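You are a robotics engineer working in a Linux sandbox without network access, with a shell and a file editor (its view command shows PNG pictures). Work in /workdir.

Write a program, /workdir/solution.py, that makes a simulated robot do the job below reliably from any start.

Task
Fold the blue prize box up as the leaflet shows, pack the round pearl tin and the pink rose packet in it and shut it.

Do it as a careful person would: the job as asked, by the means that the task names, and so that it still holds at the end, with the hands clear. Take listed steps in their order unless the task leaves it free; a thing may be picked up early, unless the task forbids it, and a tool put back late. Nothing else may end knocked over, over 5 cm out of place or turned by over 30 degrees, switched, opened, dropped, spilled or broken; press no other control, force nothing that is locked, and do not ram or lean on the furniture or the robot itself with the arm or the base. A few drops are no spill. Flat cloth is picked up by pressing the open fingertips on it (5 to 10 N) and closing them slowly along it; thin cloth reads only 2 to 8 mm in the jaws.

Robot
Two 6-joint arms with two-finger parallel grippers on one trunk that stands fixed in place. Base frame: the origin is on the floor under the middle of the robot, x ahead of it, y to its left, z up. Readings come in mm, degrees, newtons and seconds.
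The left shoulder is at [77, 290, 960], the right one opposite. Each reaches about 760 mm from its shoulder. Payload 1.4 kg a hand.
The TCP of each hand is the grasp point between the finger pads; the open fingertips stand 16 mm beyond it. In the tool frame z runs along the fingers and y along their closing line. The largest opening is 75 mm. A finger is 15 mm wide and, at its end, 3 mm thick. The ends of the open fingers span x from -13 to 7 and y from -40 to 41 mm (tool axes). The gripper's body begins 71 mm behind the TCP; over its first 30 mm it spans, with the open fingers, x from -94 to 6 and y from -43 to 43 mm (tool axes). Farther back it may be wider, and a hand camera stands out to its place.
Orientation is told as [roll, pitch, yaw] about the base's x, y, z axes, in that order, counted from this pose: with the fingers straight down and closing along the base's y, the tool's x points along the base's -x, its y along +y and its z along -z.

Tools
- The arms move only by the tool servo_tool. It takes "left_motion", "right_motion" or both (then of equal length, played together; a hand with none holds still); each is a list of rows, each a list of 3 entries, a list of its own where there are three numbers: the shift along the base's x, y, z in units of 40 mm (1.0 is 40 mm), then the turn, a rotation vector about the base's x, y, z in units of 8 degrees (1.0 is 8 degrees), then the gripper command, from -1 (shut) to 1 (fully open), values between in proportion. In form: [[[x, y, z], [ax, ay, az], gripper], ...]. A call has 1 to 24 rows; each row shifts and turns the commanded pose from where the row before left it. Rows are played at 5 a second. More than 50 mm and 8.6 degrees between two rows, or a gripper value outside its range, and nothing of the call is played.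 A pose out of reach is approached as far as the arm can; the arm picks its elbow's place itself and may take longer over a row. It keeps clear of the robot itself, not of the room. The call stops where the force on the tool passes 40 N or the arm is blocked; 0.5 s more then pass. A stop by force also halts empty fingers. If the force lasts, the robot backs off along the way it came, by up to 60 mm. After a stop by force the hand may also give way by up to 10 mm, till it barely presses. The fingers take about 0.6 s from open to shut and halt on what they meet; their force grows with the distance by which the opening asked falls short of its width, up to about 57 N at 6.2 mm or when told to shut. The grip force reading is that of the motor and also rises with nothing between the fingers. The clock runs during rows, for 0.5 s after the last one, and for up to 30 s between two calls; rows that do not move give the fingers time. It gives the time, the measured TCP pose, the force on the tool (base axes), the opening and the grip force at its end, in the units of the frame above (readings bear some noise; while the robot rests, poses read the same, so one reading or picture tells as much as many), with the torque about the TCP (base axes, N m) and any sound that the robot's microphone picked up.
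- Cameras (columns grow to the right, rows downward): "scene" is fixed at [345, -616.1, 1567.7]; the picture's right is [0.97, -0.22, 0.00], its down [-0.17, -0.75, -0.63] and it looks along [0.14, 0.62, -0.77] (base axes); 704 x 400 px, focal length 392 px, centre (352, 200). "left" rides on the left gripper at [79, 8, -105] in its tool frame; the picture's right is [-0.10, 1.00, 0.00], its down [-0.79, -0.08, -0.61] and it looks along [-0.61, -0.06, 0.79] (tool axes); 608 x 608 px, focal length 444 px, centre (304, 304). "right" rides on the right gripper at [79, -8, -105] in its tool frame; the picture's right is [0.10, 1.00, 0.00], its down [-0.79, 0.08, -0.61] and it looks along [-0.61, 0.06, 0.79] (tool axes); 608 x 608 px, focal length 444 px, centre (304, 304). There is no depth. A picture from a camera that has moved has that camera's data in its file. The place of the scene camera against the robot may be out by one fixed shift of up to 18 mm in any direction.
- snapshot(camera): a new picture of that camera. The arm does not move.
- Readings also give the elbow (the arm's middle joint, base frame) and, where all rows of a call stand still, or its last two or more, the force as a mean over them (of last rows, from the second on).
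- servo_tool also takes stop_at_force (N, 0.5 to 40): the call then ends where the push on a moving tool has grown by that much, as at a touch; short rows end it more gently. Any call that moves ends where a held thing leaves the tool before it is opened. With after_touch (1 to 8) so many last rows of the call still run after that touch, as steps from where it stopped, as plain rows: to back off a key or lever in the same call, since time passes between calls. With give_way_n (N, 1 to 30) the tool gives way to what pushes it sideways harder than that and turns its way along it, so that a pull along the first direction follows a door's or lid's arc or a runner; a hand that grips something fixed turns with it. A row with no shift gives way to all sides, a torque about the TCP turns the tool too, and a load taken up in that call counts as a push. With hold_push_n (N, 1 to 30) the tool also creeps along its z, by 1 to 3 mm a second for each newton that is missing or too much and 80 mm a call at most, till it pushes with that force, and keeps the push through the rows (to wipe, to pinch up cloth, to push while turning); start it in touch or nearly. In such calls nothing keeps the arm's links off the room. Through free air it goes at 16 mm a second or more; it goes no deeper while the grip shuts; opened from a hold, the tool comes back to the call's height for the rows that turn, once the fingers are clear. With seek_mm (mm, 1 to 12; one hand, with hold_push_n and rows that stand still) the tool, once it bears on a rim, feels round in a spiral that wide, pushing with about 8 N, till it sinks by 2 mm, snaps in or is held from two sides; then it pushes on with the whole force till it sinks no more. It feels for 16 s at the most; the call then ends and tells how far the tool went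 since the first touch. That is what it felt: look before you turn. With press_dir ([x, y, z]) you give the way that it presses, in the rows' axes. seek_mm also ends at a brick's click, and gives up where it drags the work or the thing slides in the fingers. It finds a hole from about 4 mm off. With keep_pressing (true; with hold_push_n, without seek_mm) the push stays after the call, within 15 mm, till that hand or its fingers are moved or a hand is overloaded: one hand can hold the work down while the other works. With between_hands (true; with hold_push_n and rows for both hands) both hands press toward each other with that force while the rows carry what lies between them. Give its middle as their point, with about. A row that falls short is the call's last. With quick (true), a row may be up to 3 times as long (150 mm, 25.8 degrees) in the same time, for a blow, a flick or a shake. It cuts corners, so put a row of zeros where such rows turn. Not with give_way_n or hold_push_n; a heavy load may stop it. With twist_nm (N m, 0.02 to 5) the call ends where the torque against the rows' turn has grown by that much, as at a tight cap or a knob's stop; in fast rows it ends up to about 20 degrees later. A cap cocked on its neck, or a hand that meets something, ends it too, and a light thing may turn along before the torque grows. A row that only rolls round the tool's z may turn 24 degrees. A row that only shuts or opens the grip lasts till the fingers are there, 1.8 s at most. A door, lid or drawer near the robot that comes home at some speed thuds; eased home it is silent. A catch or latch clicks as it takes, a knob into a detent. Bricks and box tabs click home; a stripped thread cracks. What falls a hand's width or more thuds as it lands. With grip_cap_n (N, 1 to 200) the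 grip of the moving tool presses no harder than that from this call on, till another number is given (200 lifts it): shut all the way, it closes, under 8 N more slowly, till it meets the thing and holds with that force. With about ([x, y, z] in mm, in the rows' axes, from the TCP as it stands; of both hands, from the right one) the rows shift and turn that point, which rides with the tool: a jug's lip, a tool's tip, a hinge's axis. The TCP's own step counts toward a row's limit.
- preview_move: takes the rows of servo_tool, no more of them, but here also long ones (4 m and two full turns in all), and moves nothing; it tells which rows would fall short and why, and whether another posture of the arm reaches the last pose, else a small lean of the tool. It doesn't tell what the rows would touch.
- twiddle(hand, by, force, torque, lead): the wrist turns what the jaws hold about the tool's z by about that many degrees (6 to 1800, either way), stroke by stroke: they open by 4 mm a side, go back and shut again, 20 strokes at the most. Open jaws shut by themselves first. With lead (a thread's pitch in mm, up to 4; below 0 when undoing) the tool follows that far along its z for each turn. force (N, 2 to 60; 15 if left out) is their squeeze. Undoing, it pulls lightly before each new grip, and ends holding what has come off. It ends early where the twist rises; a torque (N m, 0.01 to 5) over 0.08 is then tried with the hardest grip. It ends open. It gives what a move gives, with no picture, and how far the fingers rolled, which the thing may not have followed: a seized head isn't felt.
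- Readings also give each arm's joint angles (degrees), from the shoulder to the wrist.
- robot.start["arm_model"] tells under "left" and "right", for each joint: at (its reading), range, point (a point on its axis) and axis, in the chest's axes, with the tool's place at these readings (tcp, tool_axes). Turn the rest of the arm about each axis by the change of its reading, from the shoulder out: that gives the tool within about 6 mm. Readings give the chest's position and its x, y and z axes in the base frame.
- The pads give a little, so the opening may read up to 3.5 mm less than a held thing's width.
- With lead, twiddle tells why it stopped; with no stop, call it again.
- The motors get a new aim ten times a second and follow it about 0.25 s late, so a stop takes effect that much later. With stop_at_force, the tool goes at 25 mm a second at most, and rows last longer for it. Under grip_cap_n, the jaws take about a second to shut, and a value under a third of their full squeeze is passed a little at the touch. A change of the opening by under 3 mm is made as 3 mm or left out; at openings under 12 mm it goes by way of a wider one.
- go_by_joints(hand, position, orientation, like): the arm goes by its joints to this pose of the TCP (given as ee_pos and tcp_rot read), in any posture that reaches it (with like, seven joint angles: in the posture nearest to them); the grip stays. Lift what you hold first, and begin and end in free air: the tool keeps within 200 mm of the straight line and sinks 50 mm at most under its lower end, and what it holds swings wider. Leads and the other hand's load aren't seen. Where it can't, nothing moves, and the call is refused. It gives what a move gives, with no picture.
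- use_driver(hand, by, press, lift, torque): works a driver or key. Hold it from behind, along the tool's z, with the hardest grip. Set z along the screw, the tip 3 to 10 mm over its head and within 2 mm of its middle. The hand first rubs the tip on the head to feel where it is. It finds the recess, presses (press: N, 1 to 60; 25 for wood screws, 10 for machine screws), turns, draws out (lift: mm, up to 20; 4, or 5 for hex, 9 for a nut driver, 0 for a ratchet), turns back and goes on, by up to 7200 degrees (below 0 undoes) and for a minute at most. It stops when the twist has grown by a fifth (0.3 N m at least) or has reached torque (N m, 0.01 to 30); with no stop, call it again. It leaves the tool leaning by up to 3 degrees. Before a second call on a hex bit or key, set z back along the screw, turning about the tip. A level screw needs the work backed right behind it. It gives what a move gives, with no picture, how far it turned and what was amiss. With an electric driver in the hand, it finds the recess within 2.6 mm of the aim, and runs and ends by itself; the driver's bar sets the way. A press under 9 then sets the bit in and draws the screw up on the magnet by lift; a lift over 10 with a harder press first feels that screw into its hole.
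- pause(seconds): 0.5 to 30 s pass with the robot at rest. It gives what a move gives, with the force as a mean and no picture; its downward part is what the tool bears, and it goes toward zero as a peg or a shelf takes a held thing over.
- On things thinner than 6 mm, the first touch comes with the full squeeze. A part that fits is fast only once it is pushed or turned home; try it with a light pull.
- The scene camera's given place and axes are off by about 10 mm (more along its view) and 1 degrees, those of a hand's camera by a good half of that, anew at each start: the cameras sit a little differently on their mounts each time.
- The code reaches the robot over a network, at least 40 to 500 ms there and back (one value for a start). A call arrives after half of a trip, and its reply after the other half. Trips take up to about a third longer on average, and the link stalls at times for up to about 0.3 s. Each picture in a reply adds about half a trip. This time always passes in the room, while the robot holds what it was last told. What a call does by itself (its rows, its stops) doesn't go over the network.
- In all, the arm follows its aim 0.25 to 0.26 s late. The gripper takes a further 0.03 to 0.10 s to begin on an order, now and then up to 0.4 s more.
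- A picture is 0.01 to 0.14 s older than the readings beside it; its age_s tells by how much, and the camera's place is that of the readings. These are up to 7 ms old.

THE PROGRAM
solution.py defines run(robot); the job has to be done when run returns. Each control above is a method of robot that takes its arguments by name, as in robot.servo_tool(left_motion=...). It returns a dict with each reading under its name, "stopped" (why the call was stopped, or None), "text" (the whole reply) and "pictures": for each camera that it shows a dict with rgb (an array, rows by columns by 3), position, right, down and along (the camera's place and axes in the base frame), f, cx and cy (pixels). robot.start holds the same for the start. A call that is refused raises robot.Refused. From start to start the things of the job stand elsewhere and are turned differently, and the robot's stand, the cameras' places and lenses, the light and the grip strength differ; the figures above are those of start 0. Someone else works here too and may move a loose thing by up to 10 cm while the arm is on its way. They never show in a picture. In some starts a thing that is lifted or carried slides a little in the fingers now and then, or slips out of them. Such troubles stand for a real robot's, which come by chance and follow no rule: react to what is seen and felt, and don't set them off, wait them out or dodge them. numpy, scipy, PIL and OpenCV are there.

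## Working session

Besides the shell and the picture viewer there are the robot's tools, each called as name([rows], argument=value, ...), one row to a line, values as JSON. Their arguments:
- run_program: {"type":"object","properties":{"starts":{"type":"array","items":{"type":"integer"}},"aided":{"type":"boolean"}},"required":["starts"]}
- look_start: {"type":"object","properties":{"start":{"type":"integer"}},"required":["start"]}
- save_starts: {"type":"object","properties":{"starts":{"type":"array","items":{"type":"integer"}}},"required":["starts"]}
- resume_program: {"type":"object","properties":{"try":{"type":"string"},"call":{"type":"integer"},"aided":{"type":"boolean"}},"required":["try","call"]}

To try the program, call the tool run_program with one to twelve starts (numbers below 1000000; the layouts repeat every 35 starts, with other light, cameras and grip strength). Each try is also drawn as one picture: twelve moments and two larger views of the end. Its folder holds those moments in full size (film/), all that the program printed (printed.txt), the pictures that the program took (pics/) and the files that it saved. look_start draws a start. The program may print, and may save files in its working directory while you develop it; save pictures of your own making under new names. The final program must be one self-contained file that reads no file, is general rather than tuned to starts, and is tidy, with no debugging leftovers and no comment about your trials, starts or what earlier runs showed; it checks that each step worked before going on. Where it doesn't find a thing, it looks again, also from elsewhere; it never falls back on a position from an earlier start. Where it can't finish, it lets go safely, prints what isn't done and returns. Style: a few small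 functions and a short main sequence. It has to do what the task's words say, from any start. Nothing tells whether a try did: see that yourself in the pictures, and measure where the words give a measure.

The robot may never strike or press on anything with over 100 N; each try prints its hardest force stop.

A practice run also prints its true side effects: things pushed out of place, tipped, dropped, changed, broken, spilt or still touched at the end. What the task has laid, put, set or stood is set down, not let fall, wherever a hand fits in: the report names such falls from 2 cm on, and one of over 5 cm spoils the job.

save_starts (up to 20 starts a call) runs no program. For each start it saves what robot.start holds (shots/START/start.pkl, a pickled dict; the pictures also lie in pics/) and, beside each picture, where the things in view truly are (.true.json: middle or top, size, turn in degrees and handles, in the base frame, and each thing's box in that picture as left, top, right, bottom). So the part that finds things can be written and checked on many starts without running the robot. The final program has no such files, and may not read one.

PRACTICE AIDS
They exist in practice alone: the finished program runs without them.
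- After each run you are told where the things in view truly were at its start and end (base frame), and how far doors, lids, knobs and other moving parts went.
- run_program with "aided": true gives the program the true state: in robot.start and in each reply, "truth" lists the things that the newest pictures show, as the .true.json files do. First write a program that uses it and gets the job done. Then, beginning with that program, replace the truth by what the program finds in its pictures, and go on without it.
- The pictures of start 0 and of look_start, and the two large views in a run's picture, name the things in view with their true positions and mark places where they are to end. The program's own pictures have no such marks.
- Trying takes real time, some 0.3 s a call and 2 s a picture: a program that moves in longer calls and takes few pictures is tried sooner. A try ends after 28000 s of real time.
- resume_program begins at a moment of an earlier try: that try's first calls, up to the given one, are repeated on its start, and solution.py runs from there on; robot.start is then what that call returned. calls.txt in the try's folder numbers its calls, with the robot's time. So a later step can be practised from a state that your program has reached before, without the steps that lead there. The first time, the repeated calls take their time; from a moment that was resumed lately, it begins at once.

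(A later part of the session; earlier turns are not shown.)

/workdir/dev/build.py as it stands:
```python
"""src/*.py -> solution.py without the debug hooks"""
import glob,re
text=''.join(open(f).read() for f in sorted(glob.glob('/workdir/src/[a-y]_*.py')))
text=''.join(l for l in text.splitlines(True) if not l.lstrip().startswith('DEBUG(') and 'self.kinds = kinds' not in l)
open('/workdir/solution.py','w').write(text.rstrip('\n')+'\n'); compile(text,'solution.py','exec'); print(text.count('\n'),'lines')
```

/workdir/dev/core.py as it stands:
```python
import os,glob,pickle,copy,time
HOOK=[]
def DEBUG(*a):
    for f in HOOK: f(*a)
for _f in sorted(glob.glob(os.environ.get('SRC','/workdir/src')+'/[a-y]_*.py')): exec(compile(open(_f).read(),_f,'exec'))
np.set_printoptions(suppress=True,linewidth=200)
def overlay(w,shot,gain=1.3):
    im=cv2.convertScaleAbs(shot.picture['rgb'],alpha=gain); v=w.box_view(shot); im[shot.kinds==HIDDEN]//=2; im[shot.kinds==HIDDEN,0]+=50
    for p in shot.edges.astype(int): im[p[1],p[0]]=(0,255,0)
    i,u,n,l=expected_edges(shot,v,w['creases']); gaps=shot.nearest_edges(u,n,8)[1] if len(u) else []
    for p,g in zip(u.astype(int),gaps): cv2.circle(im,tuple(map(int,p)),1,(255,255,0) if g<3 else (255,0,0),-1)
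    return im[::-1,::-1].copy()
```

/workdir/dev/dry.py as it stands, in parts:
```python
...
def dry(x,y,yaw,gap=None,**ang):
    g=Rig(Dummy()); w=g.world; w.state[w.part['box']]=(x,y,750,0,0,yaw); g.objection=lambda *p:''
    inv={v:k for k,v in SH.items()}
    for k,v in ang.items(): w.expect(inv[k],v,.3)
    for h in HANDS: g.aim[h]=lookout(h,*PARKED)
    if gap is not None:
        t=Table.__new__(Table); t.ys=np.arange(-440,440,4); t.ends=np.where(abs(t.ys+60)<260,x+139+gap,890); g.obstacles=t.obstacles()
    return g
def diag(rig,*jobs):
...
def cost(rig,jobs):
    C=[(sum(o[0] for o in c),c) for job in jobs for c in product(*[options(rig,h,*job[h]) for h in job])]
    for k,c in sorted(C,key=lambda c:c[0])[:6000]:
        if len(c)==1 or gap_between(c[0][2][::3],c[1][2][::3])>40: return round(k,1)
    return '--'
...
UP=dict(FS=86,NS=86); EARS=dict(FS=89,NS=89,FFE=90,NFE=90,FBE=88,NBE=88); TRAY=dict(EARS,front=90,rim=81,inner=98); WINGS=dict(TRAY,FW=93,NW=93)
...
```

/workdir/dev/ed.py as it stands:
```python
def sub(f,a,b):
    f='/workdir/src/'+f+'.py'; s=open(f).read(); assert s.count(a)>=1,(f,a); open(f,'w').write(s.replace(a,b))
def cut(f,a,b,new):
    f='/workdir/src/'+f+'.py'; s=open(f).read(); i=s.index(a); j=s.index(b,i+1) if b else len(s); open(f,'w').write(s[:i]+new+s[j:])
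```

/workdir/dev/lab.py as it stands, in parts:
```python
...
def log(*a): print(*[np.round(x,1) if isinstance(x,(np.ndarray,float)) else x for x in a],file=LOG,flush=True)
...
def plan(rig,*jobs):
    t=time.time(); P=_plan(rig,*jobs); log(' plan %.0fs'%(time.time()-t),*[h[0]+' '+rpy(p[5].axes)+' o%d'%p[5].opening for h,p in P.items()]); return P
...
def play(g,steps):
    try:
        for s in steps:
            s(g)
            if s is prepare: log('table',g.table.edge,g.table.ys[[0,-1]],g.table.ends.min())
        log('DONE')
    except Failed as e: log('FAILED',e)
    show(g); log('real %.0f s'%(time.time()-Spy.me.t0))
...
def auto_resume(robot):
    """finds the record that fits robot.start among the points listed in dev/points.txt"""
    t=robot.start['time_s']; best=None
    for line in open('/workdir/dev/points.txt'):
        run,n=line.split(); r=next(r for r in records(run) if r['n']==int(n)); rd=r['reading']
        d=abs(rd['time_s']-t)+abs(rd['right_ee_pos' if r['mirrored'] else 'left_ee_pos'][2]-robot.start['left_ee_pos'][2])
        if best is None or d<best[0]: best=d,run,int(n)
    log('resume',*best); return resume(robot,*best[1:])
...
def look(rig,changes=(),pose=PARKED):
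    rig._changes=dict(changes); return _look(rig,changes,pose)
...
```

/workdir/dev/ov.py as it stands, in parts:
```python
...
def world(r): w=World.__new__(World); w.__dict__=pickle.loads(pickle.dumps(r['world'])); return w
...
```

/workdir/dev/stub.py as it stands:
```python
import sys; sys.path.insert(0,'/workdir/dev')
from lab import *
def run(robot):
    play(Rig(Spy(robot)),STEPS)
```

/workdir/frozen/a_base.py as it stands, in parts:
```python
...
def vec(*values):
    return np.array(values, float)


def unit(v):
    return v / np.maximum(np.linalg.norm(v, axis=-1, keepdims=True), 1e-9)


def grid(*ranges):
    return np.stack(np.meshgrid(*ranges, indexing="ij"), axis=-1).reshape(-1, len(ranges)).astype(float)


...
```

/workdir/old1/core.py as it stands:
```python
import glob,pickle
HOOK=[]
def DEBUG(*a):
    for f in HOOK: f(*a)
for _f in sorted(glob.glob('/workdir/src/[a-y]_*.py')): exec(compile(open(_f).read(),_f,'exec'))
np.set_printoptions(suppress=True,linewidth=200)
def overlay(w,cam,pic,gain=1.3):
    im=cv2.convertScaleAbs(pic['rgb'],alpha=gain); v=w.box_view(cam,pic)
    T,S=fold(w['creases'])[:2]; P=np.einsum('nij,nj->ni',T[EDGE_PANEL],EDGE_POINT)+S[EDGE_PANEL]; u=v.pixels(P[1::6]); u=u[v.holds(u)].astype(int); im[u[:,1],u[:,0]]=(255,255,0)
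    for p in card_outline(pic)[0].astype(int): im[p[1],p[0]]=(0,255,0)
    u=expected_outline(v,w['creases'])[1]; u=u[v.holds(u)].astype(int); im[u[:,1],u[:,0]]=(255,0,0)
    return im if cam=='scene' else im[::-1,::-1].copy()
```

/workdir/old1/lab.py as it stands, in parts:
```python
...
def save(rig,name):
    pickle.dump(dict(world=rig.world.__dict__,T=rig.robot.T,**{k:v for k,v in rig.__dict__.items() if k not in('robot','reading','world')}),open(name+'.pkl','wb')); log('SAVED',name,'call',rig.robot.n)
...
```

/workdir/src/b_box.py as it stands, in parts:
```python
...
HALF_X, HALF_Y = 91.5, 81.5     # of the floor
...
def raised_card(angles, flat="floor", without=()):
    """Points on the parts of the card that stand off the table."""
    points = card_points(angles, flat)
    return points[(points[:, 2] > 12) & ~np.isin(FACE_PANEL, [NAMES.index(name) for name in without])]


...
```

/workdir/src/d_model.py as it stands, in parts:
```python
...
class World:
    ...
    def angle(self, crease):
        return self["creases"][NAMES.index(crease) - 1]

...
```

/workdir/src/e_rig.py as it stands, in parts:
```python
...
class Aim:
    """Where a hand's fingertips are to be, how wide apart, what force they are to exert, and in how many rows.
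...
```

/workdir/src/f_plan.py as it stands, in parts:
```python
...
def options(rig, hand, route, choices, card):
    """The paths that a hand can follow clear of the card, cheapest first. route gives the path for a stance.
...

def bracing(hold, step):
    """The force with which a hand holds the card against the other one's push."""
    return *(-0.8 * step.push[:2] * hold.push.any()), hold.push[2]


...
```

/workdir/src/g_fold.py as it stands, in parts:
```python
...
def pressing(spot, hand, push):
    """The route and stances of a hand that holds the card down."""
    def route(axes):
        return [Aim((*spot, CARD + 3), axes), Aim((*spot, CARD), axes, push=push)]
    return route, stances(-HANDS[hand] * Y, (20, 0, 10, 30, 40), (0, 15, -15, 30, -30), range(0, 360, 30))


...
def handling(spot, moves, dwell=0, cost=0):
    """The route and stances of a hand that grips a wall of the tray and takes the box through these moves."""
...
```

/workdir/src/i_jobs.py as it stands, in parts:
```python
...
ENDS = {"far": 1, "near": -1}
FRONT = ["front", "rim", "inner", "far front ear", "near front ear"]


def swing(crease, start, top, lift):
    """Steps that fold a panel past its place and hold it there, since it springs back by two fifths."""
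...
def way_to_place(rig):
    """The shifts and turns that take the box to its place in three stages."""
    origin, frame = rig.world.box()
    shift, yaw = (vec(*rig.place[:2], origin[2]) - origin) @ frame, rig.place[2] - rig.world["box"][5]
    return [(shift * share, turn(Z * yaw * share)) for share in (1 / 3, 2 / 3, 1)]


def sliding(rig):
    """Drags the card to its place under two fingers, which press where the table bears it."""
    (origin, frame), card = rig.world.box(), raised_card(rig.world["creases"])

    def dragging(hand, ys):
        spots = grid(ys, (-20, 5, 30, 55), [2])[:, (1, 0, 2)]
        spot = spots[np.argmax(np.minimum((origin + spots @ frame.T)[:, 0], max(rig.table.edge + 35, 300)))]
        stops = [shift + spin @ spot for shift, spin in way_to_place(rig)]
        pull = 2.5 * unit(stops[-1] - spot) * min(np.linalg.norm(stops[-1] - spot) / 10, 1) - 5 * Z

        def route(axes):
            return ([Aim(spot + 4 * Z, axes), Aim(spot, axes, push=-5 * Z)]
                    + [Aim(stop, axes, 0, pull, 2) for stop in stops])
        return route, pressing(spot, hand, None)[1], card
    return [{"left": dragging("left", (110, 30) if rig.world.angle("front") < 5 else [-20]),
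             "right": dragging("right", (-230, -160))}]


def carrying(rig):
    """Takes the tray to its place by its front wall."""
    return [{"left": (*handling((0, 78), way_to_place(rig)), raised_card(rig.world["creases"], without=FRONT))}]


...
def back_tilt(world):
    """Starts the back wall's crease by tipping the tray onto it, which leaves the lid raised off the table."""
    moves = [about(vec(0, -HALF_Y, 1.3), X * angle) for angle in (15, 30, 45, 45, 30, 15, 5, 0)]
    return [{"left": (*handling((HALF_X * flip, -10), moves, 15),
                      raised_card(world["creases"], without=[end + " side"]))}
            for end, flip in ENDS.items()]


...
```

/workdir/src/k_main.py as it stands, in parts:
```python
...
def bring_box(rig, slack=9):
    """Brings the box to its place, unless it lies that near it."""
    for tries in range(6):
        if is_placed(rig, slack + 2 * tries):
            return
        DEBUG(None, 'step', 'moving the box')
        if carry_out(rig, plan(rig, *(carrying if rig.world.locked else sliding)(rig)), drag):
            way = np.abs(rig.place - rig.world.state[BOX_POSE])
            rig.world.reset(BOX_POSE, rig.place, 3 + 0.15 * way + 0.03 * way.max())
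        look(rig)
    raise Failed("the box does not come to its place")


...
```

```bash
cd /workdir/dev; cat > t_slide.py <<'EOF'
from dry import *
from multiprocessing import Pool
class T: pass
ST={'flat':{}, 'UP':UP, 'EARS':EARS, 'SPR':dict(EARS,front=52,rim=45,inner=62)}
def f(a):
    st,E,px,dx,dy,yaw=a
    g=dry(px+dx,15+dy,yaw,**ST[st]); g.place=vec(px,15,0); g.table=T(); g.table.edge=E
    return a,cost(g,sliding(g))
if __name__=='__main__':
    for st in ST:
      for E,px in ((200,390),(320,424)):
        P=list(product([st],[E],[px],(-110,-75,-40,0,50,110),(-120,-60,0,60,120),(-20,0,20)))
        R=dict(Pool(2).map(f,P))
        print(st,E,px)
        for dx in (-110,-75,-40,0,50,110):
            print(str(dx).rjust(5),' |'.join(''.join(str(R[(st,E,px,dx,dy,yaw)]).rjust(5) for yaw in (-20,0,20)) for dy in (-120,-60,0,60,120)),flush=True)
EOF
timeout 570 python t_slide.py; grep -n "def pressing" -A14 ../src/g_fold.py
```

```text
flat 200 390
 -110   0.9  0.8  0.9 |  0.9  0.8  0.8 |  0.8  0.8  0.8 |  0.8  0.8  0.8 |  0.8  0.8  0.8
  -75   0.8  0.8  0.9 |  0.8  0.8  0.8 |  0.8  0.8  0.8 |  0.8  0.8  0.8 |  0.8  0.8  0.8
  -40   0.8  0.8  0.9 |  0.8  0.8  0.8 |  0.8  0.8  0.8 |  0.8  0.8  0.8 |  0.8  0.8  0.8
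    0   0.8  0.8  1.0 |  0.8  0.8  0.9 |  0.8  0.8  0.8 |  0.8  0.8  0.8 |  0.8  0.8  0.8
   50   0.9  0.9  1.4 |  0.8  0.8  1.1 |  0.8  0.8  1.0 |  0.8  0.8  1.0 |  0.9  0.8  1.0
  110   1.4  0.9  1.5 |  1.3  0.9  1.4 |  1.3  0.9  1.4 |  1.2  0.9  1.4 |  1.3  0.9  1.5
flat 320 424
 -110   0.8  0.8  0.9 |  0.8  0.8  0.8 |  0.8  0.8  0.8 |  0.8  0.8  0.8 |  0.8  0.8  0.8
  -75   0.8  0.8  0.9 |  0.8  0.8  0.9 |  0.8  0.8  0.8 |  0.8  0.8  0.8 |  0.8  0.8  0.8
  -40   0.8  0.8  0.9 |  0.8  0.8  0.9 |  0.8  0.8  0.8 |  0.8  0.8  0.8 |  0.8  0.8  0.8
    0   0.9  0.9  1.2 |  0.8  0.8  1.0 |  0.8  0.8  0.9 |  0.8  0.8  0.9 |  0.9  0.8  0.9
   50   1.3  0.9  1.4 |  1.0  0.9  1.3 |  0.9  0.8  1.3 |  1.0  0.8  1.3 |  1.2  0.9  1.3
  110   1.5  1.3  2.1 |  1.4  1.0  1.6 |  1.4  0.9  1.6 |  1.3  0.9  1.6 |  1.4  0.9  2.5
UP 200 390
 -110   2.5  0.9  1.9 |  1.5  0.9   -- |  1.0  0.9   -- |  5.2  0.9  3.1 |  1.4  0.9  1.8
  -75   2.0  1.6  1.5 |  4.7  0.8  1.2 |  0.9  1.6  0.9 |  0.8  1.6  1.9 |  1.0  1.7   --
  -40   0.8  0.8  0.9 |  0.8  0.8  1.2 |  0.8  0.8  1.4 |  0.8  0.8  0.8 |  0.8  0.8  0.8
    0   0.8  0.8  1.0 |  0.8  0.8  0.9 |  0.8  0.8  0.8 |  0.8  0.8  0.8 |  0.8  0.8  0.8
   50   0.9  0.9  1.7 |  0.8  0.8  1.1 |  2.2  0.8  1.0 |  1.4  0.8  1.0 |  0.9  0.9  1.1
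  110   2.8  0.9  1.5 |  2.1  0.9  1.4 |  1.3  0.9  1.5 |  1.2  0.9  2.5 |  1.4  0.9  1.5
UP 320 424
 -110   2.5  1.0  1.9 |  1.5  4.3   -- |  0.8  6.5   -- |  5.2   --  3.1 |  1.4   --  1.8
  -75   2.0  1.4  2.0 |  5.0  0.8  3.7 |  0.9  1.7  7.4 |  0.8  1.8  2.4 |  1.0  1.9  3.6
  -40   0.8  0.8  1.0 |  0.8  0.8  0.9 |  0.8  0.8  2.3 |  0.8  0.8  1.7 |  0.8  0.8  0.8
    0   1.0  0.9  1.3 |  0.8  0.8  1.0 |  0.8  0.8  0.9 |  0.8  0.8  0.9 |  0.9  0.8  0.9
   50   1.3  0.9  1.7 |  1.0  0.9  1.3 |  2.2  0.9  1.3 |  1.9  0.9  1.3 |  1.2  0.9  1.3
  110   3.6  1.3  2.1 |   --  1.0  1.6 |  1.8  0.9  1.7 |  1.5  0.9  2.6 |  1.7  0.9  2.6
EARS 200 390
 -110   0.9  0.8  2.2 |  0.9  0.8  2.9 |  0.8  0.8   -- |  0.9  0.8  3.2 |  1.2  4.6  1.6
  -75   0.8  0.8  0.9 |  0.8  0.8  0.8 |  0.8  0.8  0.8 |  3.4  3.2  1.8 |  1.1  4.1   --
  -40   0.8  0.8  0.9 |  0.8  0.8  0.8 |  0.8  0.8  1.1 |  0.8  0.8  1.3 |  0.8  0.8  1.2
    0   0.9  0.8  1.0 |  0.8  0.8  0.9 |  0.8  0.8  0.8 |  1.0  0.8  0.8 |  1.0  1.2  1.2
   50   0.9  0.9  1.5 |  0.8  0.8  1.1 |  1.3  0.8  1.0 |  1.9  3.0  5.3 |  2.9  4.1  2.6
  110   1.4  0.9  1.5 |  1.3  0.9  1.4 |  1.3  0.9  1.4 |  2.4  1.0  1.5 |  1.7  3.8  2.5
21:def pressing(spot, hand, push):
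22-    """The route and stances of a hand that holds the card down."""
23-    def route(axes):
24-        return [Aim((*spot, CARD + 3), axes), Aim((*spot, CARD), axes, push=push)]
25-    return route, stances(-HANDS[hand] * Y, (20, 0, 10, 30, 40), (0, 15, -15, 30, -30), range(0, 360, 30))
26-
27-
28-def rocking(spot, hand, push):
29-    """The route and stances of a hand that lowers the raised lid onto the other's finger, then holds it down."""
30-    press, choices = pressing(spot, hand, push)
31-
32-    def route(axes):
33-        near, pressed = press(axes)
34-        return [near.but(65 * Z)] * 3 + [near.but(9 * Z, rows=6), pressed.but(push=push, rows=6)]
35-    return route, choices
```

```bash
cd /workdir/dev; cat > t_slide2.py <<'EOF'
from dry import *
from multiprocessing import Pool
import time
class T: pass
ST={'flat':{}, 'UP':UP, 'EARS':EARS, 'SPR':dict(EARS,front=52,rim=45,inner=62)}
def drg(rig,hand,spot):
    card=raised_card(rig.world["creases"]); spot=vec(*spot,2)
    stops = [shift + spin @ spot for shift, spin in way_to_place(rig)]
    pull = 2.5 * unit(stops[-1] - spot) * min(np.linalg.norm(stops[-1] - spot) / 10, 1) - 5 * Z
    def route(axes):
        return ([Aim(spot + 4 * Z, axes), Aim(spot, axes, push=-5 * Z)]+ [Aim(stop, axes, 0, pull, 2) for stop in stops])
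    return route, pressing(spot, hand, None)[1], card
def f(a):
    st,E,px,dx,dy,yaw=a
    g=dry(px+dx,15+dy,yaw,**ST[st]); g.place=vec(px,15,0); g.table=T(); g.table.edge=E
    t=time.time(); d=diag(g,*sliding(g)); t=time.time()-t
    out=[]
    for x in (5,30,45,55):
        r=[]
        for y in (-45,-20,5,30):
            o=options(g,'left',*drg(g,'left',(x,y))); r.append('%4.1f'%o[0][0] if o else '  --')
        out.append(' '.join(r))
    return f'{a} {d} {t:.1f}s\n     '+' | '.join(out)
if __name__=='__main__':
    P=[('UP',200,390,-110,-60,20),('UP',200,390,-110,0,20),('UP',200,390,-75,120,20),('UP',320,424,-110,0,20),('UP',320,424,-110,60,0),('UP',320,424,110,-60,-20),('UP',320,424,-75,0,20),('EARS',200,390,-110,0,20),('EARS',200,390,-75,120,20),('EARS',200,390,50,60,20),('SPR',200,390,-75,60,10),('SPR',200,390,50,60,10),('SPR',320,424,-75,0,10)]
    for r in Pool(2).imap(f,P): print(r,flush=True)
EOF
timeout 570 python t_slide2.py
```

```text
('UP', 200, 390, -110, -60, 20) l:0 r:153 2.1s
      0.8  0.4  0.3  0.3 |  0.5  0.5  0.6  0.5 |  1.1  1.6  2.3  3.9 |  6.9   --   --   --
('UP', 200, 390, -110, 0, 20) l:0 r:148 2.1s
      4.9  1.5  1.1  0.8 |  0.9  0.5  0.4  0.4 |  1.0  1.1  1.3  1.4 |  1.9  2.5  4.2   --
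('UP', 200, 390, -75, 120, 20) l:0 r:130 1.7s
      0.3  0.3  0.3  0.3 |  0.3  0.3  0.3  0.4 |  0.3  0.3  0.5  1.2 |  0.3  0.3  0.6  4.1
('UP', 320, 424, -110, 0, 20) l:0 r:139 1.8s
      6.5  1.5  1.1  0.6 |  0.9  0.5  0.4  0.4 |  1.0  1.1  1.3  1.4 |  1.9  2.5  4.2   --
('UP', 320, 424, -110, 60, 0) l:0 r:133 1.6s
      0.8  0.8  0.8  0.9 |  0.4  0.5  0.5  0.5 |  1.3  1.3  1.4  1.4 |  5.1   --   --   --
('UP', 320, 424, 110, -60, -20) l:0 r:145 1.7s
      1.7  1.3  1.5  1.8 |   --   --  3.1  1.9 |   --   --   --  4.7 |   --   --   --   --
('UP', 320, 424, -75, 0, 20) l:1 r:132 maxgap 99 cost 7.4 (-30,34)-90 | (-0,-20)-90 2.0s
      0.3  0.4  0.7  1.6 |  1.4  3.9  3.9  1.4 |   --   --  1.6  0.8 |   --  2.1   --  1.7
('EARS', 200, 390, -110, 0, 20) l:0 r:148 2.0s
       --  1.7  1.0  0.7 |  2.3  0.4  0.5  0.5 |  2.7  1.1  1.3  1.6 |   --  2.4  4.9   --
('EARS', 200, 390, -75, 120, 20) l:0 r:130 1.8s
      0.3  0.3  0.3  0.5 |  1.4  1.1  0.4  0.4 |  2.3  2.3  0.7  0.3 |  2.8  3.0  0.7  0.6
('EARS', 200, 390, 50, 60, 20) l:1 r:94 maxgap 99 cost 5.3 (-15,38)32 | (-0,-20)90 1.9s
       --  0.4  0.4  0.4 |  3.1  1.2  0.4  0.4 |  1.9  1.5  0.5  0.4 |  2.3  0.9  0.4  0.4
('SPR', 200, 390, -75, 60, 10) l:15 r:152 maxgap 99 cost 2.7 (-0,10)-90 | (-0,-20)-58 5.8s
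      0.6  2.3   --  1.1 |  1.7  2.8   --  4.2 |  2.5  2.0   --  1.2 |  4.7  1.2  2.0   --
('SPR', 200, 390, 50, 60, 10) l:4 r:113 maxgap 99 cost 1.8 (-0,20)-0 | (-0,-20)-90 2.5s
      1.4  1.1  0.6  0.6 |  1.4  1.3  0.4  0.7 |  1.1  0.6  0.4  0.7 |  0.9  0.4  0.4  0.8
('SPR', 320, 424, -75, 0, 10) l:23 r:145 maxgap 99 cost 1.1 (-0,20)-152 | (-0,-20)90 6.3s
      1.0  0.7  1.3  2.1 |   --  2.1  1.8  1.7 |  3.4  1.2  1.2  1.4 |   --  3.1  1.8  1.5
```

```bash
cd /workdir/dev; python - <<'EOF'
from ed import *
sub('i_jobs','''    def dragging(hand, ys):
        spots = grid(ys, (-20, 5, 30, 55), [2])[:, (1, 0, 2)]''','''    def dragging(hand, xs, ys):
        spots = grid(ys, xs, [2])[:, (1, 0, 2)]''')
sub('i_jobs','''    return [{"left": dragging("left", (110, 30) if rig.world.angle("front") < 5 else [-20]),
             "right": dragging("right", (-230, -160))}]
''','''    across = -20, 5, 30, 55
    return [{"left": dragging("left", xs, (110, 30) if rig.world.angle("front") < 5 else [-20]),
             "right": dragging("right", across, (-230, -160))} for xs in (across, [30], [5])]
''')
sub('i_jobs','''    """Takes the tray to its place by its front wall."""
    return [{"left": (*handling((0, 78), way_to_place(rig)), raised_card(rig.world["creases"], without=FRONT))}]
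''','''    """Takes the tray to its place by its front wall, or else by a side."""
    grips = [((x, 78), FRONT) for x in (0, 35, -35)] + SIDE_GRIPS
    return [{"left": (*handling(spot, way_to_place(rig)), raised_card(rig.world["creases"], without=wall))}
            for spot, wall in grips]
''')
sub('i_jobs','''    return [{"left": (*handling((HALF_X * flip, -10), moves, 15),
                      raised_card(world["creases"], without=[end + " side"]))}
            for end, flip in ENDS.items()]
''','''    return [{"left": (*handling(spot, moves, 15), raised_card(world["creases"], without=wall))}
            for spot, wall in SIDE_GRIPS]
''')
sub('i_jobs','''"far front ear", "near front ear"]

''','''"far front ear", "near front ear"]
SIDE_GRIPS = [((HALF_X * flip, -10), [end + " side"]) for end, flip in ENDS.items()]

''')
sub('f_plan','''def bracing(hold, step):''','''def first_plan(rig, jobs):
    """The paths for the first of these jobs that the hands can do."""
    for job in jobs[:-1]:
        with suppress(Failed):
            return plan(rig, job)
    return plan(rig, jobs[-1])


def bracing(hold, step):''')
sub('k_main','plan(rig, *(carrying if rig.world.locked else sliding)(rig))','first_plan(rig, (carrying if rig.world.locked else sliding)(rig))')
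EOF
cat x_p1.py; cat freeze.sh; cat points.txt; sed -n 30,200p lab.py
```

```text
import sys; sys.path.insert(0,'/workdir/dev')
from lab import *
def run(robot):
    g=auto_resume(robot)
    if Spy.me.n==452:
        g.gifts['rose packet']=vec(529,-283,-97); look(g); d=vec(10,-70,0)
        g.world.state[BOX_POSE]+=d; g.gifts['pearl tin']+=d; g.place[1]+=50
        play(g,[partial(pack,gift='rose packet'),pack_gifts,shut_box])
    else:
        g.gifts['rose packet']=vec(355,69,136); look(g,dict(back=0,lid=11)); g.gifts['pearl tin']+=vec(-10,100,0)
        play(g,[partial(pack,gift='rose packet'),pack_gifts,shut_box])
#!/bin/bash
# freeze.sh [stub]: solution.py = logging stub on a frozen copy of src
cd /workdir; rm -rf frozen; cp -r src frozen
(echo "import os; os.environ['SRC']='/workdir/frozen'"; cat ${1:-dev/stub.py}) > solution.py
102_start66 505
            return r
        return call
def true_angles(T,seen=None):
    mir=abs(T['blue prize box']['yaw'])<90; out={}
    for n in NAMES[1:]:
        t=TN.get(n) or n.replace('far','right' if mir else 'left').replace('near ','left ' if mir else 'right ').replace('wing','lid wing')
        t='blue prize box '+t
        if t in (seen if seen is not None else T): out[n]=T[t]['now']
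    return out
def true_box(T):
    b=T['blue prize box']; mir=abs(b['yaw'])<90
    return vec(b['centre'][0],-b['centre'][1],-b['yaw']) if mir else vec(b['centre'][0],b['centre'][1],b['yaw']%360-180)
def true_item(T,k):
    m=-1 if abs(T['blue prize box']['yaw'])<90 else 1; t=T.get({'tin':'round pearl tin','packet':'pink rose packet'}[k])
    return vec(t['centre'][0],m*t['centre'][1],m*t['yaw']) if t else vec(0,0,0)*np.nan
LAST={}
def show(rig,hand=None,tag=''):
    spy=Spy.me; a=[spy.n,tag]
    for h in ([hand] if isinstance(hand,str) else hand or []):
        st=rig.state(h); a+=[h[0]+'(%.0f,%.0f,%.0f)'%tuple(st.tip)]+(['o',st.opening] if abs(st.opening-rig.aim[h].opening)>2 else [])
    if 'blue prize box' in spy.T:
        b=spy.T['blue prize box']; now={SH[k]:v for k,v in true_angles(spy.T).items()}; now.update(zip(('x','y','yaw'),true_box(spy.T)),tilt=b['tilt'])
            if abs(v-(LAST.get(k,0) if hand else 0))>1.6: a.append(f'{k}={v:.0f}'); LAST[k]=v
    log(*a)
def rpy(R):
    z=-R[:,2]; return f"lean({np.degrees(np.arcsin(z[0])):.0f},{np.degrees(np.arcsin(z[1])):.0f}) yaw {np.degrees(np.arctan2(-R[1,0],-R[0,0])):.0f}"
def told(paths): log('plan',*[h[0]+' '+rpy(p[5].axes) for h,p in paths.items()]); return paths
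VERB=[]
def hook(rig,kind,a,paths=None):
    spy=Spy.me; T=spy.T; aided='blue prize box' in T
    if kind=='step': log('==',spy.n,a,'t=%d'%RIG[0].reading['time_s'])
    elif kind=='look':
        w=a[1]; A=true_angles(T,spy.seen) if aided else {}; p=w.state[BOX_POSE]
        log('look',spy.n,'%.2f'%a[0],'(%.0f,%.0f,%.0f)'%tuple(p),'e(%.0f,%.0f,%.1f)'%tuple(p-true_box(T)) if aided else '',*[f'{SH[k]}={w.angle(k):.0f}'+(f'/{A[k]:.0f}' if k in A else '') for k in NAMES[1:] if abs(w.angle(k)-rig.world.angle(k))>2.5 or abs(w.angle(k)-A.get(k,w.angle(k)))>3])
    elif kind=='glance':
        old=rig.world; d=[rig.state(h).tip for h in HANDS]; rig.world=a[1]; d=[rig.state(h).tip-t for h,t in zip(HANDS,d)]; rig.world=old
        log(' glance',spy.n,'%.2f'%a[0],int(a[2]),*['(%.1f,%.1f,%.1f)'%tuple(x) for x in d])
    elif kind=='gift':
        e=a[1]-true_item(T,a[0].split()[1]) if aided else vec(0,0,0); log('gift',spy.n,a[0].split()[1],'%.2f'%a[2],'(%.0f,%.0f,%.0f)'%tuple(a[1]),'e(%.0f,%.0f,%.0f)'%(*e[:2],(e[2]+90)%180-90))
    else: show(rig,[kind]+[h for h in paths if h!=kind],'. '+a)
HOOK.append(hook)
import core
_plan=core.plan
def plan(rig,*jobs):
    t=time.time(); P=_plan(rig,*jobs); log(' plan %.0fs'%(time.time()-t),*[h[0]+' '+rpy(p[5].axes)+' o%d'%p[5].opening for h,p in P.items()]); return P
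core.plan=plan
def play(g,steps):
    try:
        for s in steps:
            s(g)
            if s is prepare: log('table',g.table.edge,g.table.ys[[0,-1]],g.table.ends.min())
        log('DONE')
    except Failed as e: log('FAILED',e)
    show(g); log('real %.0f s'%(time.time()-Spy.me.t0))
def rundir(run): return '/workdir/runs/'+run if os.path.isdir('/workdir/runs/'+run) else sorted(glob.glob('/workdir/runs/'+('' if run=='-' else run)+'*'))[-1]
def records(run):
    with open(rundir(run)+'/rec.pkl','rb') as f:
        while True:
            try: r=pickle.load(f)
            except EOFError: return
            if r.get('mirrored'): r['cam']=OTHER[r['cam']]; r['pic']=Mirrored.__new__(Mirrored).flipped('',r['pic'])
            yield r
def resume(robot,run,n):
    """rebuilds the rig from the picture record of call n"""
    r=next(r for r in records(run) if r['n']==n); spy=Spy(robot); rig=Rig.__new__(Rig); rig.__dict__.update(r['rig']); RIG[:]=[rig]
    spy.T={**r['truth'],**spy.T}; rig.robot=Mirrored(spy) if r['mirrored'] else spy; rig.reading=r['reading']; spy.n=n
    return rig
def auto_resume(robot):
    """finds the record that fits robot.start among the points listed in dev/points.txt"""
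    t=robot.start['time_s']; best=None
    for line in open('/workdir/dev/points.txt'):
        run,n=line.split(); r=next(r for r in records(run) if r['n']==int(n)); rd=r['reading']
        d=abs(rd['time_s']-t)+abs(rd['right_ee_pos' if r['mirrored'] else 'left_ee_pos'][2]-robot.start['left_ee_pos'][2])
        if best is None or d<best[0]: best=d,run,int(n)
    log('resume',*best); return resume(robot,*best[1:])
_resume=resume
def resume(*a):
    g=_resume(*a); g.world.__dict__.setdefault('locked',[]); g.__dict__.setdefault('heard',''); g.__dict__.setdefault('tries',0)
    pass
    return g
_look=core.look
def look(rig,changes=(),pose=PARKED):
    rig._changes=dict(changes); return _look(rig,changes,pose)
core.look=look
def shots_at(run,n,C={}):
    by=C.get(run) or C.setdefault(run,{r['n']:r for r in records(run)}); q=by[n]['rig']; w=q['world']
    return [Shot(r['cam'],r['pic'],q['wood'][r['cam']],gripper_mask(r['pic'],w.tool_view(r['cam'],r['pic']),r['reading'][r['cam']+'_opening'])) for r in (by[m] for m in (n-1,n) if m in by)],by[n]
def rig_at(run,n):
    r=shots_at(run,n)[1]; g=Rig.__new__(Rig); g.__dict__.update(copy.deepcopy(r['rig'])); g.reading=r['reading']; g.objection=lambda *a:''; g.tries=0; return g
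```

```bash
cd /workdir; echo "100_start66 452" > dev/points.txt; cat > dev/x_c1.py <<'EOF'
import sys; sys.path.insert(0,'/workdir/dev')
from lab import *
import core
def run(robot):
    g=auto_resume(robot)
    g.gifts['rose packet']=vec(529,-283,-97); look(g); home=g.place.copy(); log('table',g.table.edge,home)
    real=core.carrying
    def go(place,k=None):
        def f(g):
            log('#### to',place,k); g.place=vec(*place)
            core.carrying=real if k is None else (lambda rig: real(rig)[k:k+1])
            try: bring_box(g)
            except Failed as e: log('FAILED',e)
        return f
    x=max(g.table.edge+55,303)
    play(g,[go((x,150,10),1),go(home),go((x+10,130,-10),2),go(home,3),go((x+60,120,12),4),go(home,1)])
EOF
bash dev/freeze.sh dev/x_c1.py; grep table runs/100_start66/log.txt
```

```text
table 230 [-424  496] 600
```

resume_program(try="100_start66", call=452, aided=true)

```text
start 66: the program ran to its end; ended at 952 s after 59 calls; force stops 0; side effects: none; picture: runs/108_start66/film.png
truly, at the start (base frame, mm): blue prize box middle [424.0, 22.0, 751.0], turned 154.0 degrees; round pearl tin middle [500.0, 328.0, 760.0], turned 56.0 degrees; blue prize box inside top [423.0, 21.0, 753.0], turned 154.0 degrees; pink rose packet middle [529.0, -280.0, 760.0], turned 49.0 degrees; blue prize box right side middle [320.0, 72.0, 751.0], turned to 0.0 degrees (shut 90.0, open 0.0); blue prize box right front ear middle [366.0, 169.0, 751.0], turned to -0.0 degrees (shut 90.0, open 0.0); blue prize box right back ear middle [274.0, -23.0, 751.0], turned to 0.0 degrees (shut 90.0, open 0.0); blue prize box front wall middle [470.0, 117.0, 751.0], turned to -0.0 degrees (shut 90.0, open 0.0); blue prize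 box wall top middle [482.0, 142.0, 751.0], turned to -0.0 degrees (shut 90.0, open 0.0); blue prize box inner wall middle [493.0, 166.0, 751.0], turned to 0.0 degrees (shut 90.0, open 0.0); blue prize box back wall middle [378.0, -73.0, 751.0], turned to -0.0 degrees (shut 90.0, open 0.0); blue prize box lid flap middle [293.0, -250.0, 751.0], turned to 0.0 degrees (shut 90.0, open 0.0); blue prize box right lid wing middle [238.0, -121.0, 751.0], turned to 0.0 degrees (shut 90.0, open 0.0); blue prize box left side middle [528.0, -28.0, 751.0], turned to 0.0 degrees (shut 90.0, open 0.0); blue prize box left front ear middle [575.0, 69.0, 751.0], turned to -0.0 degrees (shut 90.0, open 0.0); blue prize box lid middle [334.0, -164.0, 751.0], turned to 0.0 degrees (shut 90.0, open 0.0)
truly, at the end (base frame, mm): blue prize box middle [397.0, 73.0, 751.0], turned 180.0 degrees; round pearl tin middle [434.0, 98.0, 763.0], turned 10.0 degrees; blue prize box inside top [397.0, 72.0, 753.0], turned 180.0 degrees; pink rose packet middle [536.0, -288.0, 760.0], turned 81.0 degrees; blue prize box lid flap middle [396.0, -128.0, 920.0], turned to 71.4 degrees (shut 90.0, open 0.0); blue prize box wall top middle [397.0, 152.0, 800.0], turned to 80.3 degrees (shut 90.0, open 0.0); blue prize box front wall middle [397.0, 155.0, 776.0], turned to 89.5 degrees (shut 90.0, open 0.0); blue prize box inner wall middle [397.0, 148.0, 777.0], turned to 98.7 degrees (shut 90.0, open 0.0); blue prize box lid middle [396.0, -92.0, 843.0], turned to 12.7 degrees (shut 90.0, open 0.0); blue prize box right lid wing middle [311.0, -79.0, 857.0], turned to 97.9 degrees (shut 90.0, open 0.0); blue prize box left lid wing middle [479.0, -80.0, 856.0], turned to 101.6 degrees (shut 90.0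, open 0.0); blue prize box right side middle [305.0, 74.0, 776.0], turned to 89.7 degrees (shut 90.0, open 0.0); blue prize box left side middle [488.0, 73.0, 776.0], turned to 89.2 degrees (shut 90.0, open 0.0); blue prize box back wall middle [396.0, -27.0, 767.0], turned to 39.7 degrees (shut 90.0, open 0.0); blue prize box right back ear middle [332.0, -7.0, 776.0], turned to 85.7 degrees (shut 90.0, open 0.0); blue prize box left back ear middle [461.0, -8.0, 776.0], turned to 85.2 degrees (shut 90.0, open 0.0)
truly, parts that move: blue prize box right side turns from 90 (shut) to 0 (open) degrees: 0 at the start, 0 to 89.7 on the way, 89.7 at the end; blue prize box right front ear turns from 90 (shut) to 0 (open) degrees: -0 at the start, -0 to 89.6 on the way, 89.6 at the end; blue prize box right back ear turns from 90 (shut) to 0 (open) degrees: 0 at the start, 0 to 86 on the way, 85.7 at the end; blue prize box front wall turns from 90 (shut) to 0 (open) degrees: -0 at the start, -0 to 89.6 on the way, 89.5 at the end; blue prize box wall top turns from 90 (shut) to 0 (open) degrees: -0 at the start, -0 to 80.4 on the way, 80.3 at the end; blue prize box inner wall turns from 90 (shut) to 0 (open) degrees: 0 at the start, 0 to 100.4 on the way, 98.7 at the end; blue prize box back wall turns from 90 (shut) to 0 (open) degrees: -0 at the start, -0 to 43.8 on the way, 39.7 at the end; blue prize box lid flap turns from 90 (shut) to 0 (open) degrees: 0 at the start, 0 to 71.4 on the way, 71.4 at the end
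```

```bash
cd /workdir; cat runs/108_start66/log.txt
```

```text
resume 0.3 100_start66 452
look 455 0.86 (388,83,1) e(-7,3,0.8)
table 230 [390.  80.   0.]
#### to (303, 150, 10) 1
== 455 moving the box t=844
 plan 0s l lean(-15,-0) yaw -0 o45
 glance 458 0.94 892 (-0.4,-0.5,-0.0) (0.3,-0.5,0.0)
460 . lag (-2,5) l(-59,146,24) o 8.7 front=90 rim=80 inner=100 back=42 lid=14 flap=71 FS=89 FFE=90 FBE=85 FW=102 NS=90 NFE=90 NBE=86 NW=98 x=313 y=141 yaw=10
461 . lag (2,1) l(-63,150,24) o 8.7 x=310 y=144
461 . lag (2,1) l(-63,150,24) o 8.7
look 465 0.88 (304,148,10) e(-5,4,0.3)
#### to [390.  80.   0.] None
== 465 moving the box t=864
 plan 0s l lean(-15,-0) yaw -0 o45
 glance 468 0.89 888 (0.2,0.2,0.0) (0.5,0.1,-0.0)
470 . lag (3,3) l(118,-15,21) o 8.7 x=397 y=72 yaw=-1
471 . lag (-2,-1) l(123,-11,21) o 8.7 x=401 y=75
471 . lag (-2,-1) l(123,-11,21) o 8.7
look 475 0.85 (394,79,-0) e(-7,4,0.8) FW=105/102
#### to (313, 130, -10) 2
== 475 moving the box t=883
 plan 0s l lean(-5,-0) yaw -0 o45
 glance 478 0.93 1962 (-0.4,-0.3,-0.0) (0.7,-0.4,-0.0)
480 . lag (2,3) l(-104,131,21) o 8.7 back=41 x=321 y=123 yaw=-10
480 . lag (2,3) l(-104,131,21) o 8.7
480 . lag (2,3) l(-104,131,21) o 8.7
look 484 0.83 (315,127,-10) e(-6,4,0.3)
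#### to [390.  80.   0.] 3
== 484 moving the box t=902
 plan 1s l lean(-0,15) yaw -90 o45
 glance 487 0.81 1837 (-1.1,0.6,-0.0) (-0.0,0.6,-0.0)
489 . lag (1,3) l(173,-31,22) x=395 y=75 yaw=0
489 . lag (1,3) l(173,-31,22)
489 . lag (1,3) l(173,-31,22)
look 493 0.86 (388,79,0) e(-7,4,0.2)
#### to (363, 120, 12) 4
== 493 moving the box t=917
 plan 0s l lean(-0,15) yaw -90 o45
 glance 496 0.81 1297 (-0.6,0.3,-0.1) (-0.0,0.3,-0.0)
498 . lag (1,2) l(-114,11,21) x=367 y=117 yaw=12
498 . lag (1,2) l(-114,11,21)
498 . lag (1,2) l(-114,11,21)
look 502 0.86 (361,121,12) e(-6,4,0.2)
#### to [390.  80.   0.] 1
== 502 moving the box t=933
 plan 0s l lean(-27,-0) yaw -0 o45
 glance 505 0.93 870 (0.4,0.4,0.1) (0.2,0.4,0.0)
507 . lag (3,3) l(68,20,21) o 8.7 x=397 y=73 yaw=0
507 . lag (3,3) l(68,20,21) o 8.7
507 . lag (3,3) l(68,20,21) o 8.7
look 511 0.87 (390,77,0) e(-7,4,0.2) FW=105/102
DONE
511  front=90 rim=80 inner=99 back=40 lid=13 flap=71 FS=89 FFE=90 FBE=85 FW=102 NS=90 NFE=90 NBE=86 NW=98 x=397 y=73
real 124 s
```

```bash
cd /workdir; python dev/build.py; cp solution.py old1/solution_109.py; rm -rf old1/src_109; cp -r src old1/src_109; awk 'length>120' solution.py | wc -l; ls runs/107_start125/ runs/107_start125/film; ls runs/107_start125/pics | grep png | tail -12; cat > dev/ends.py <<'EOF'
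import sys,glob
from PIL import Image,ImageDraw
runs=sorted(glob.glob(f'/workdir/runs/{sys.argv[1]}_start*')); S=250
sheet=Image.new('RGB',(S*6,S*((len(runs)+2)//3)))
for i,r in enumerate(runs):
    L=sorted(glob.glob(r+'/pics/*_left.png'))
    for j,f in enumerate((L[-3],L[-1])):
        im=Image.open(f).convert('RGB').crop((104,60,504,460)).resize((S,S),Image.LANCZOS); ImageDraw.Draw(im).text((3,3),r.split('_')[-1]+' '+f.split('/')[-1],fill='yellow')
        sheet.paste(im,((i%3*2+j)*S,i//3*S))
sheet.save('/workdir/pics/a.png')
EOF
python dev/ends.py 107
```

```text
1862 lines
0
runs/107_start125/:
calls.txt
film
film.png
pics
printed.txt
solution.py

runs/107_start125/film:
00_0s.png
01_38s.png
02_66s.png
03_103s.png
04_153s.png
05_196s.png
06_280s.png
07_348s.png
08_482s.png
09_675s.png
10_750s.png
11_837s.png
486_left.png
488_right.png
489_left.png
491_right.png
495_right.png
496_left.png
498_right.png
499_left.png
503_left.png
504_right.png
526_right.png
527_left.png
```

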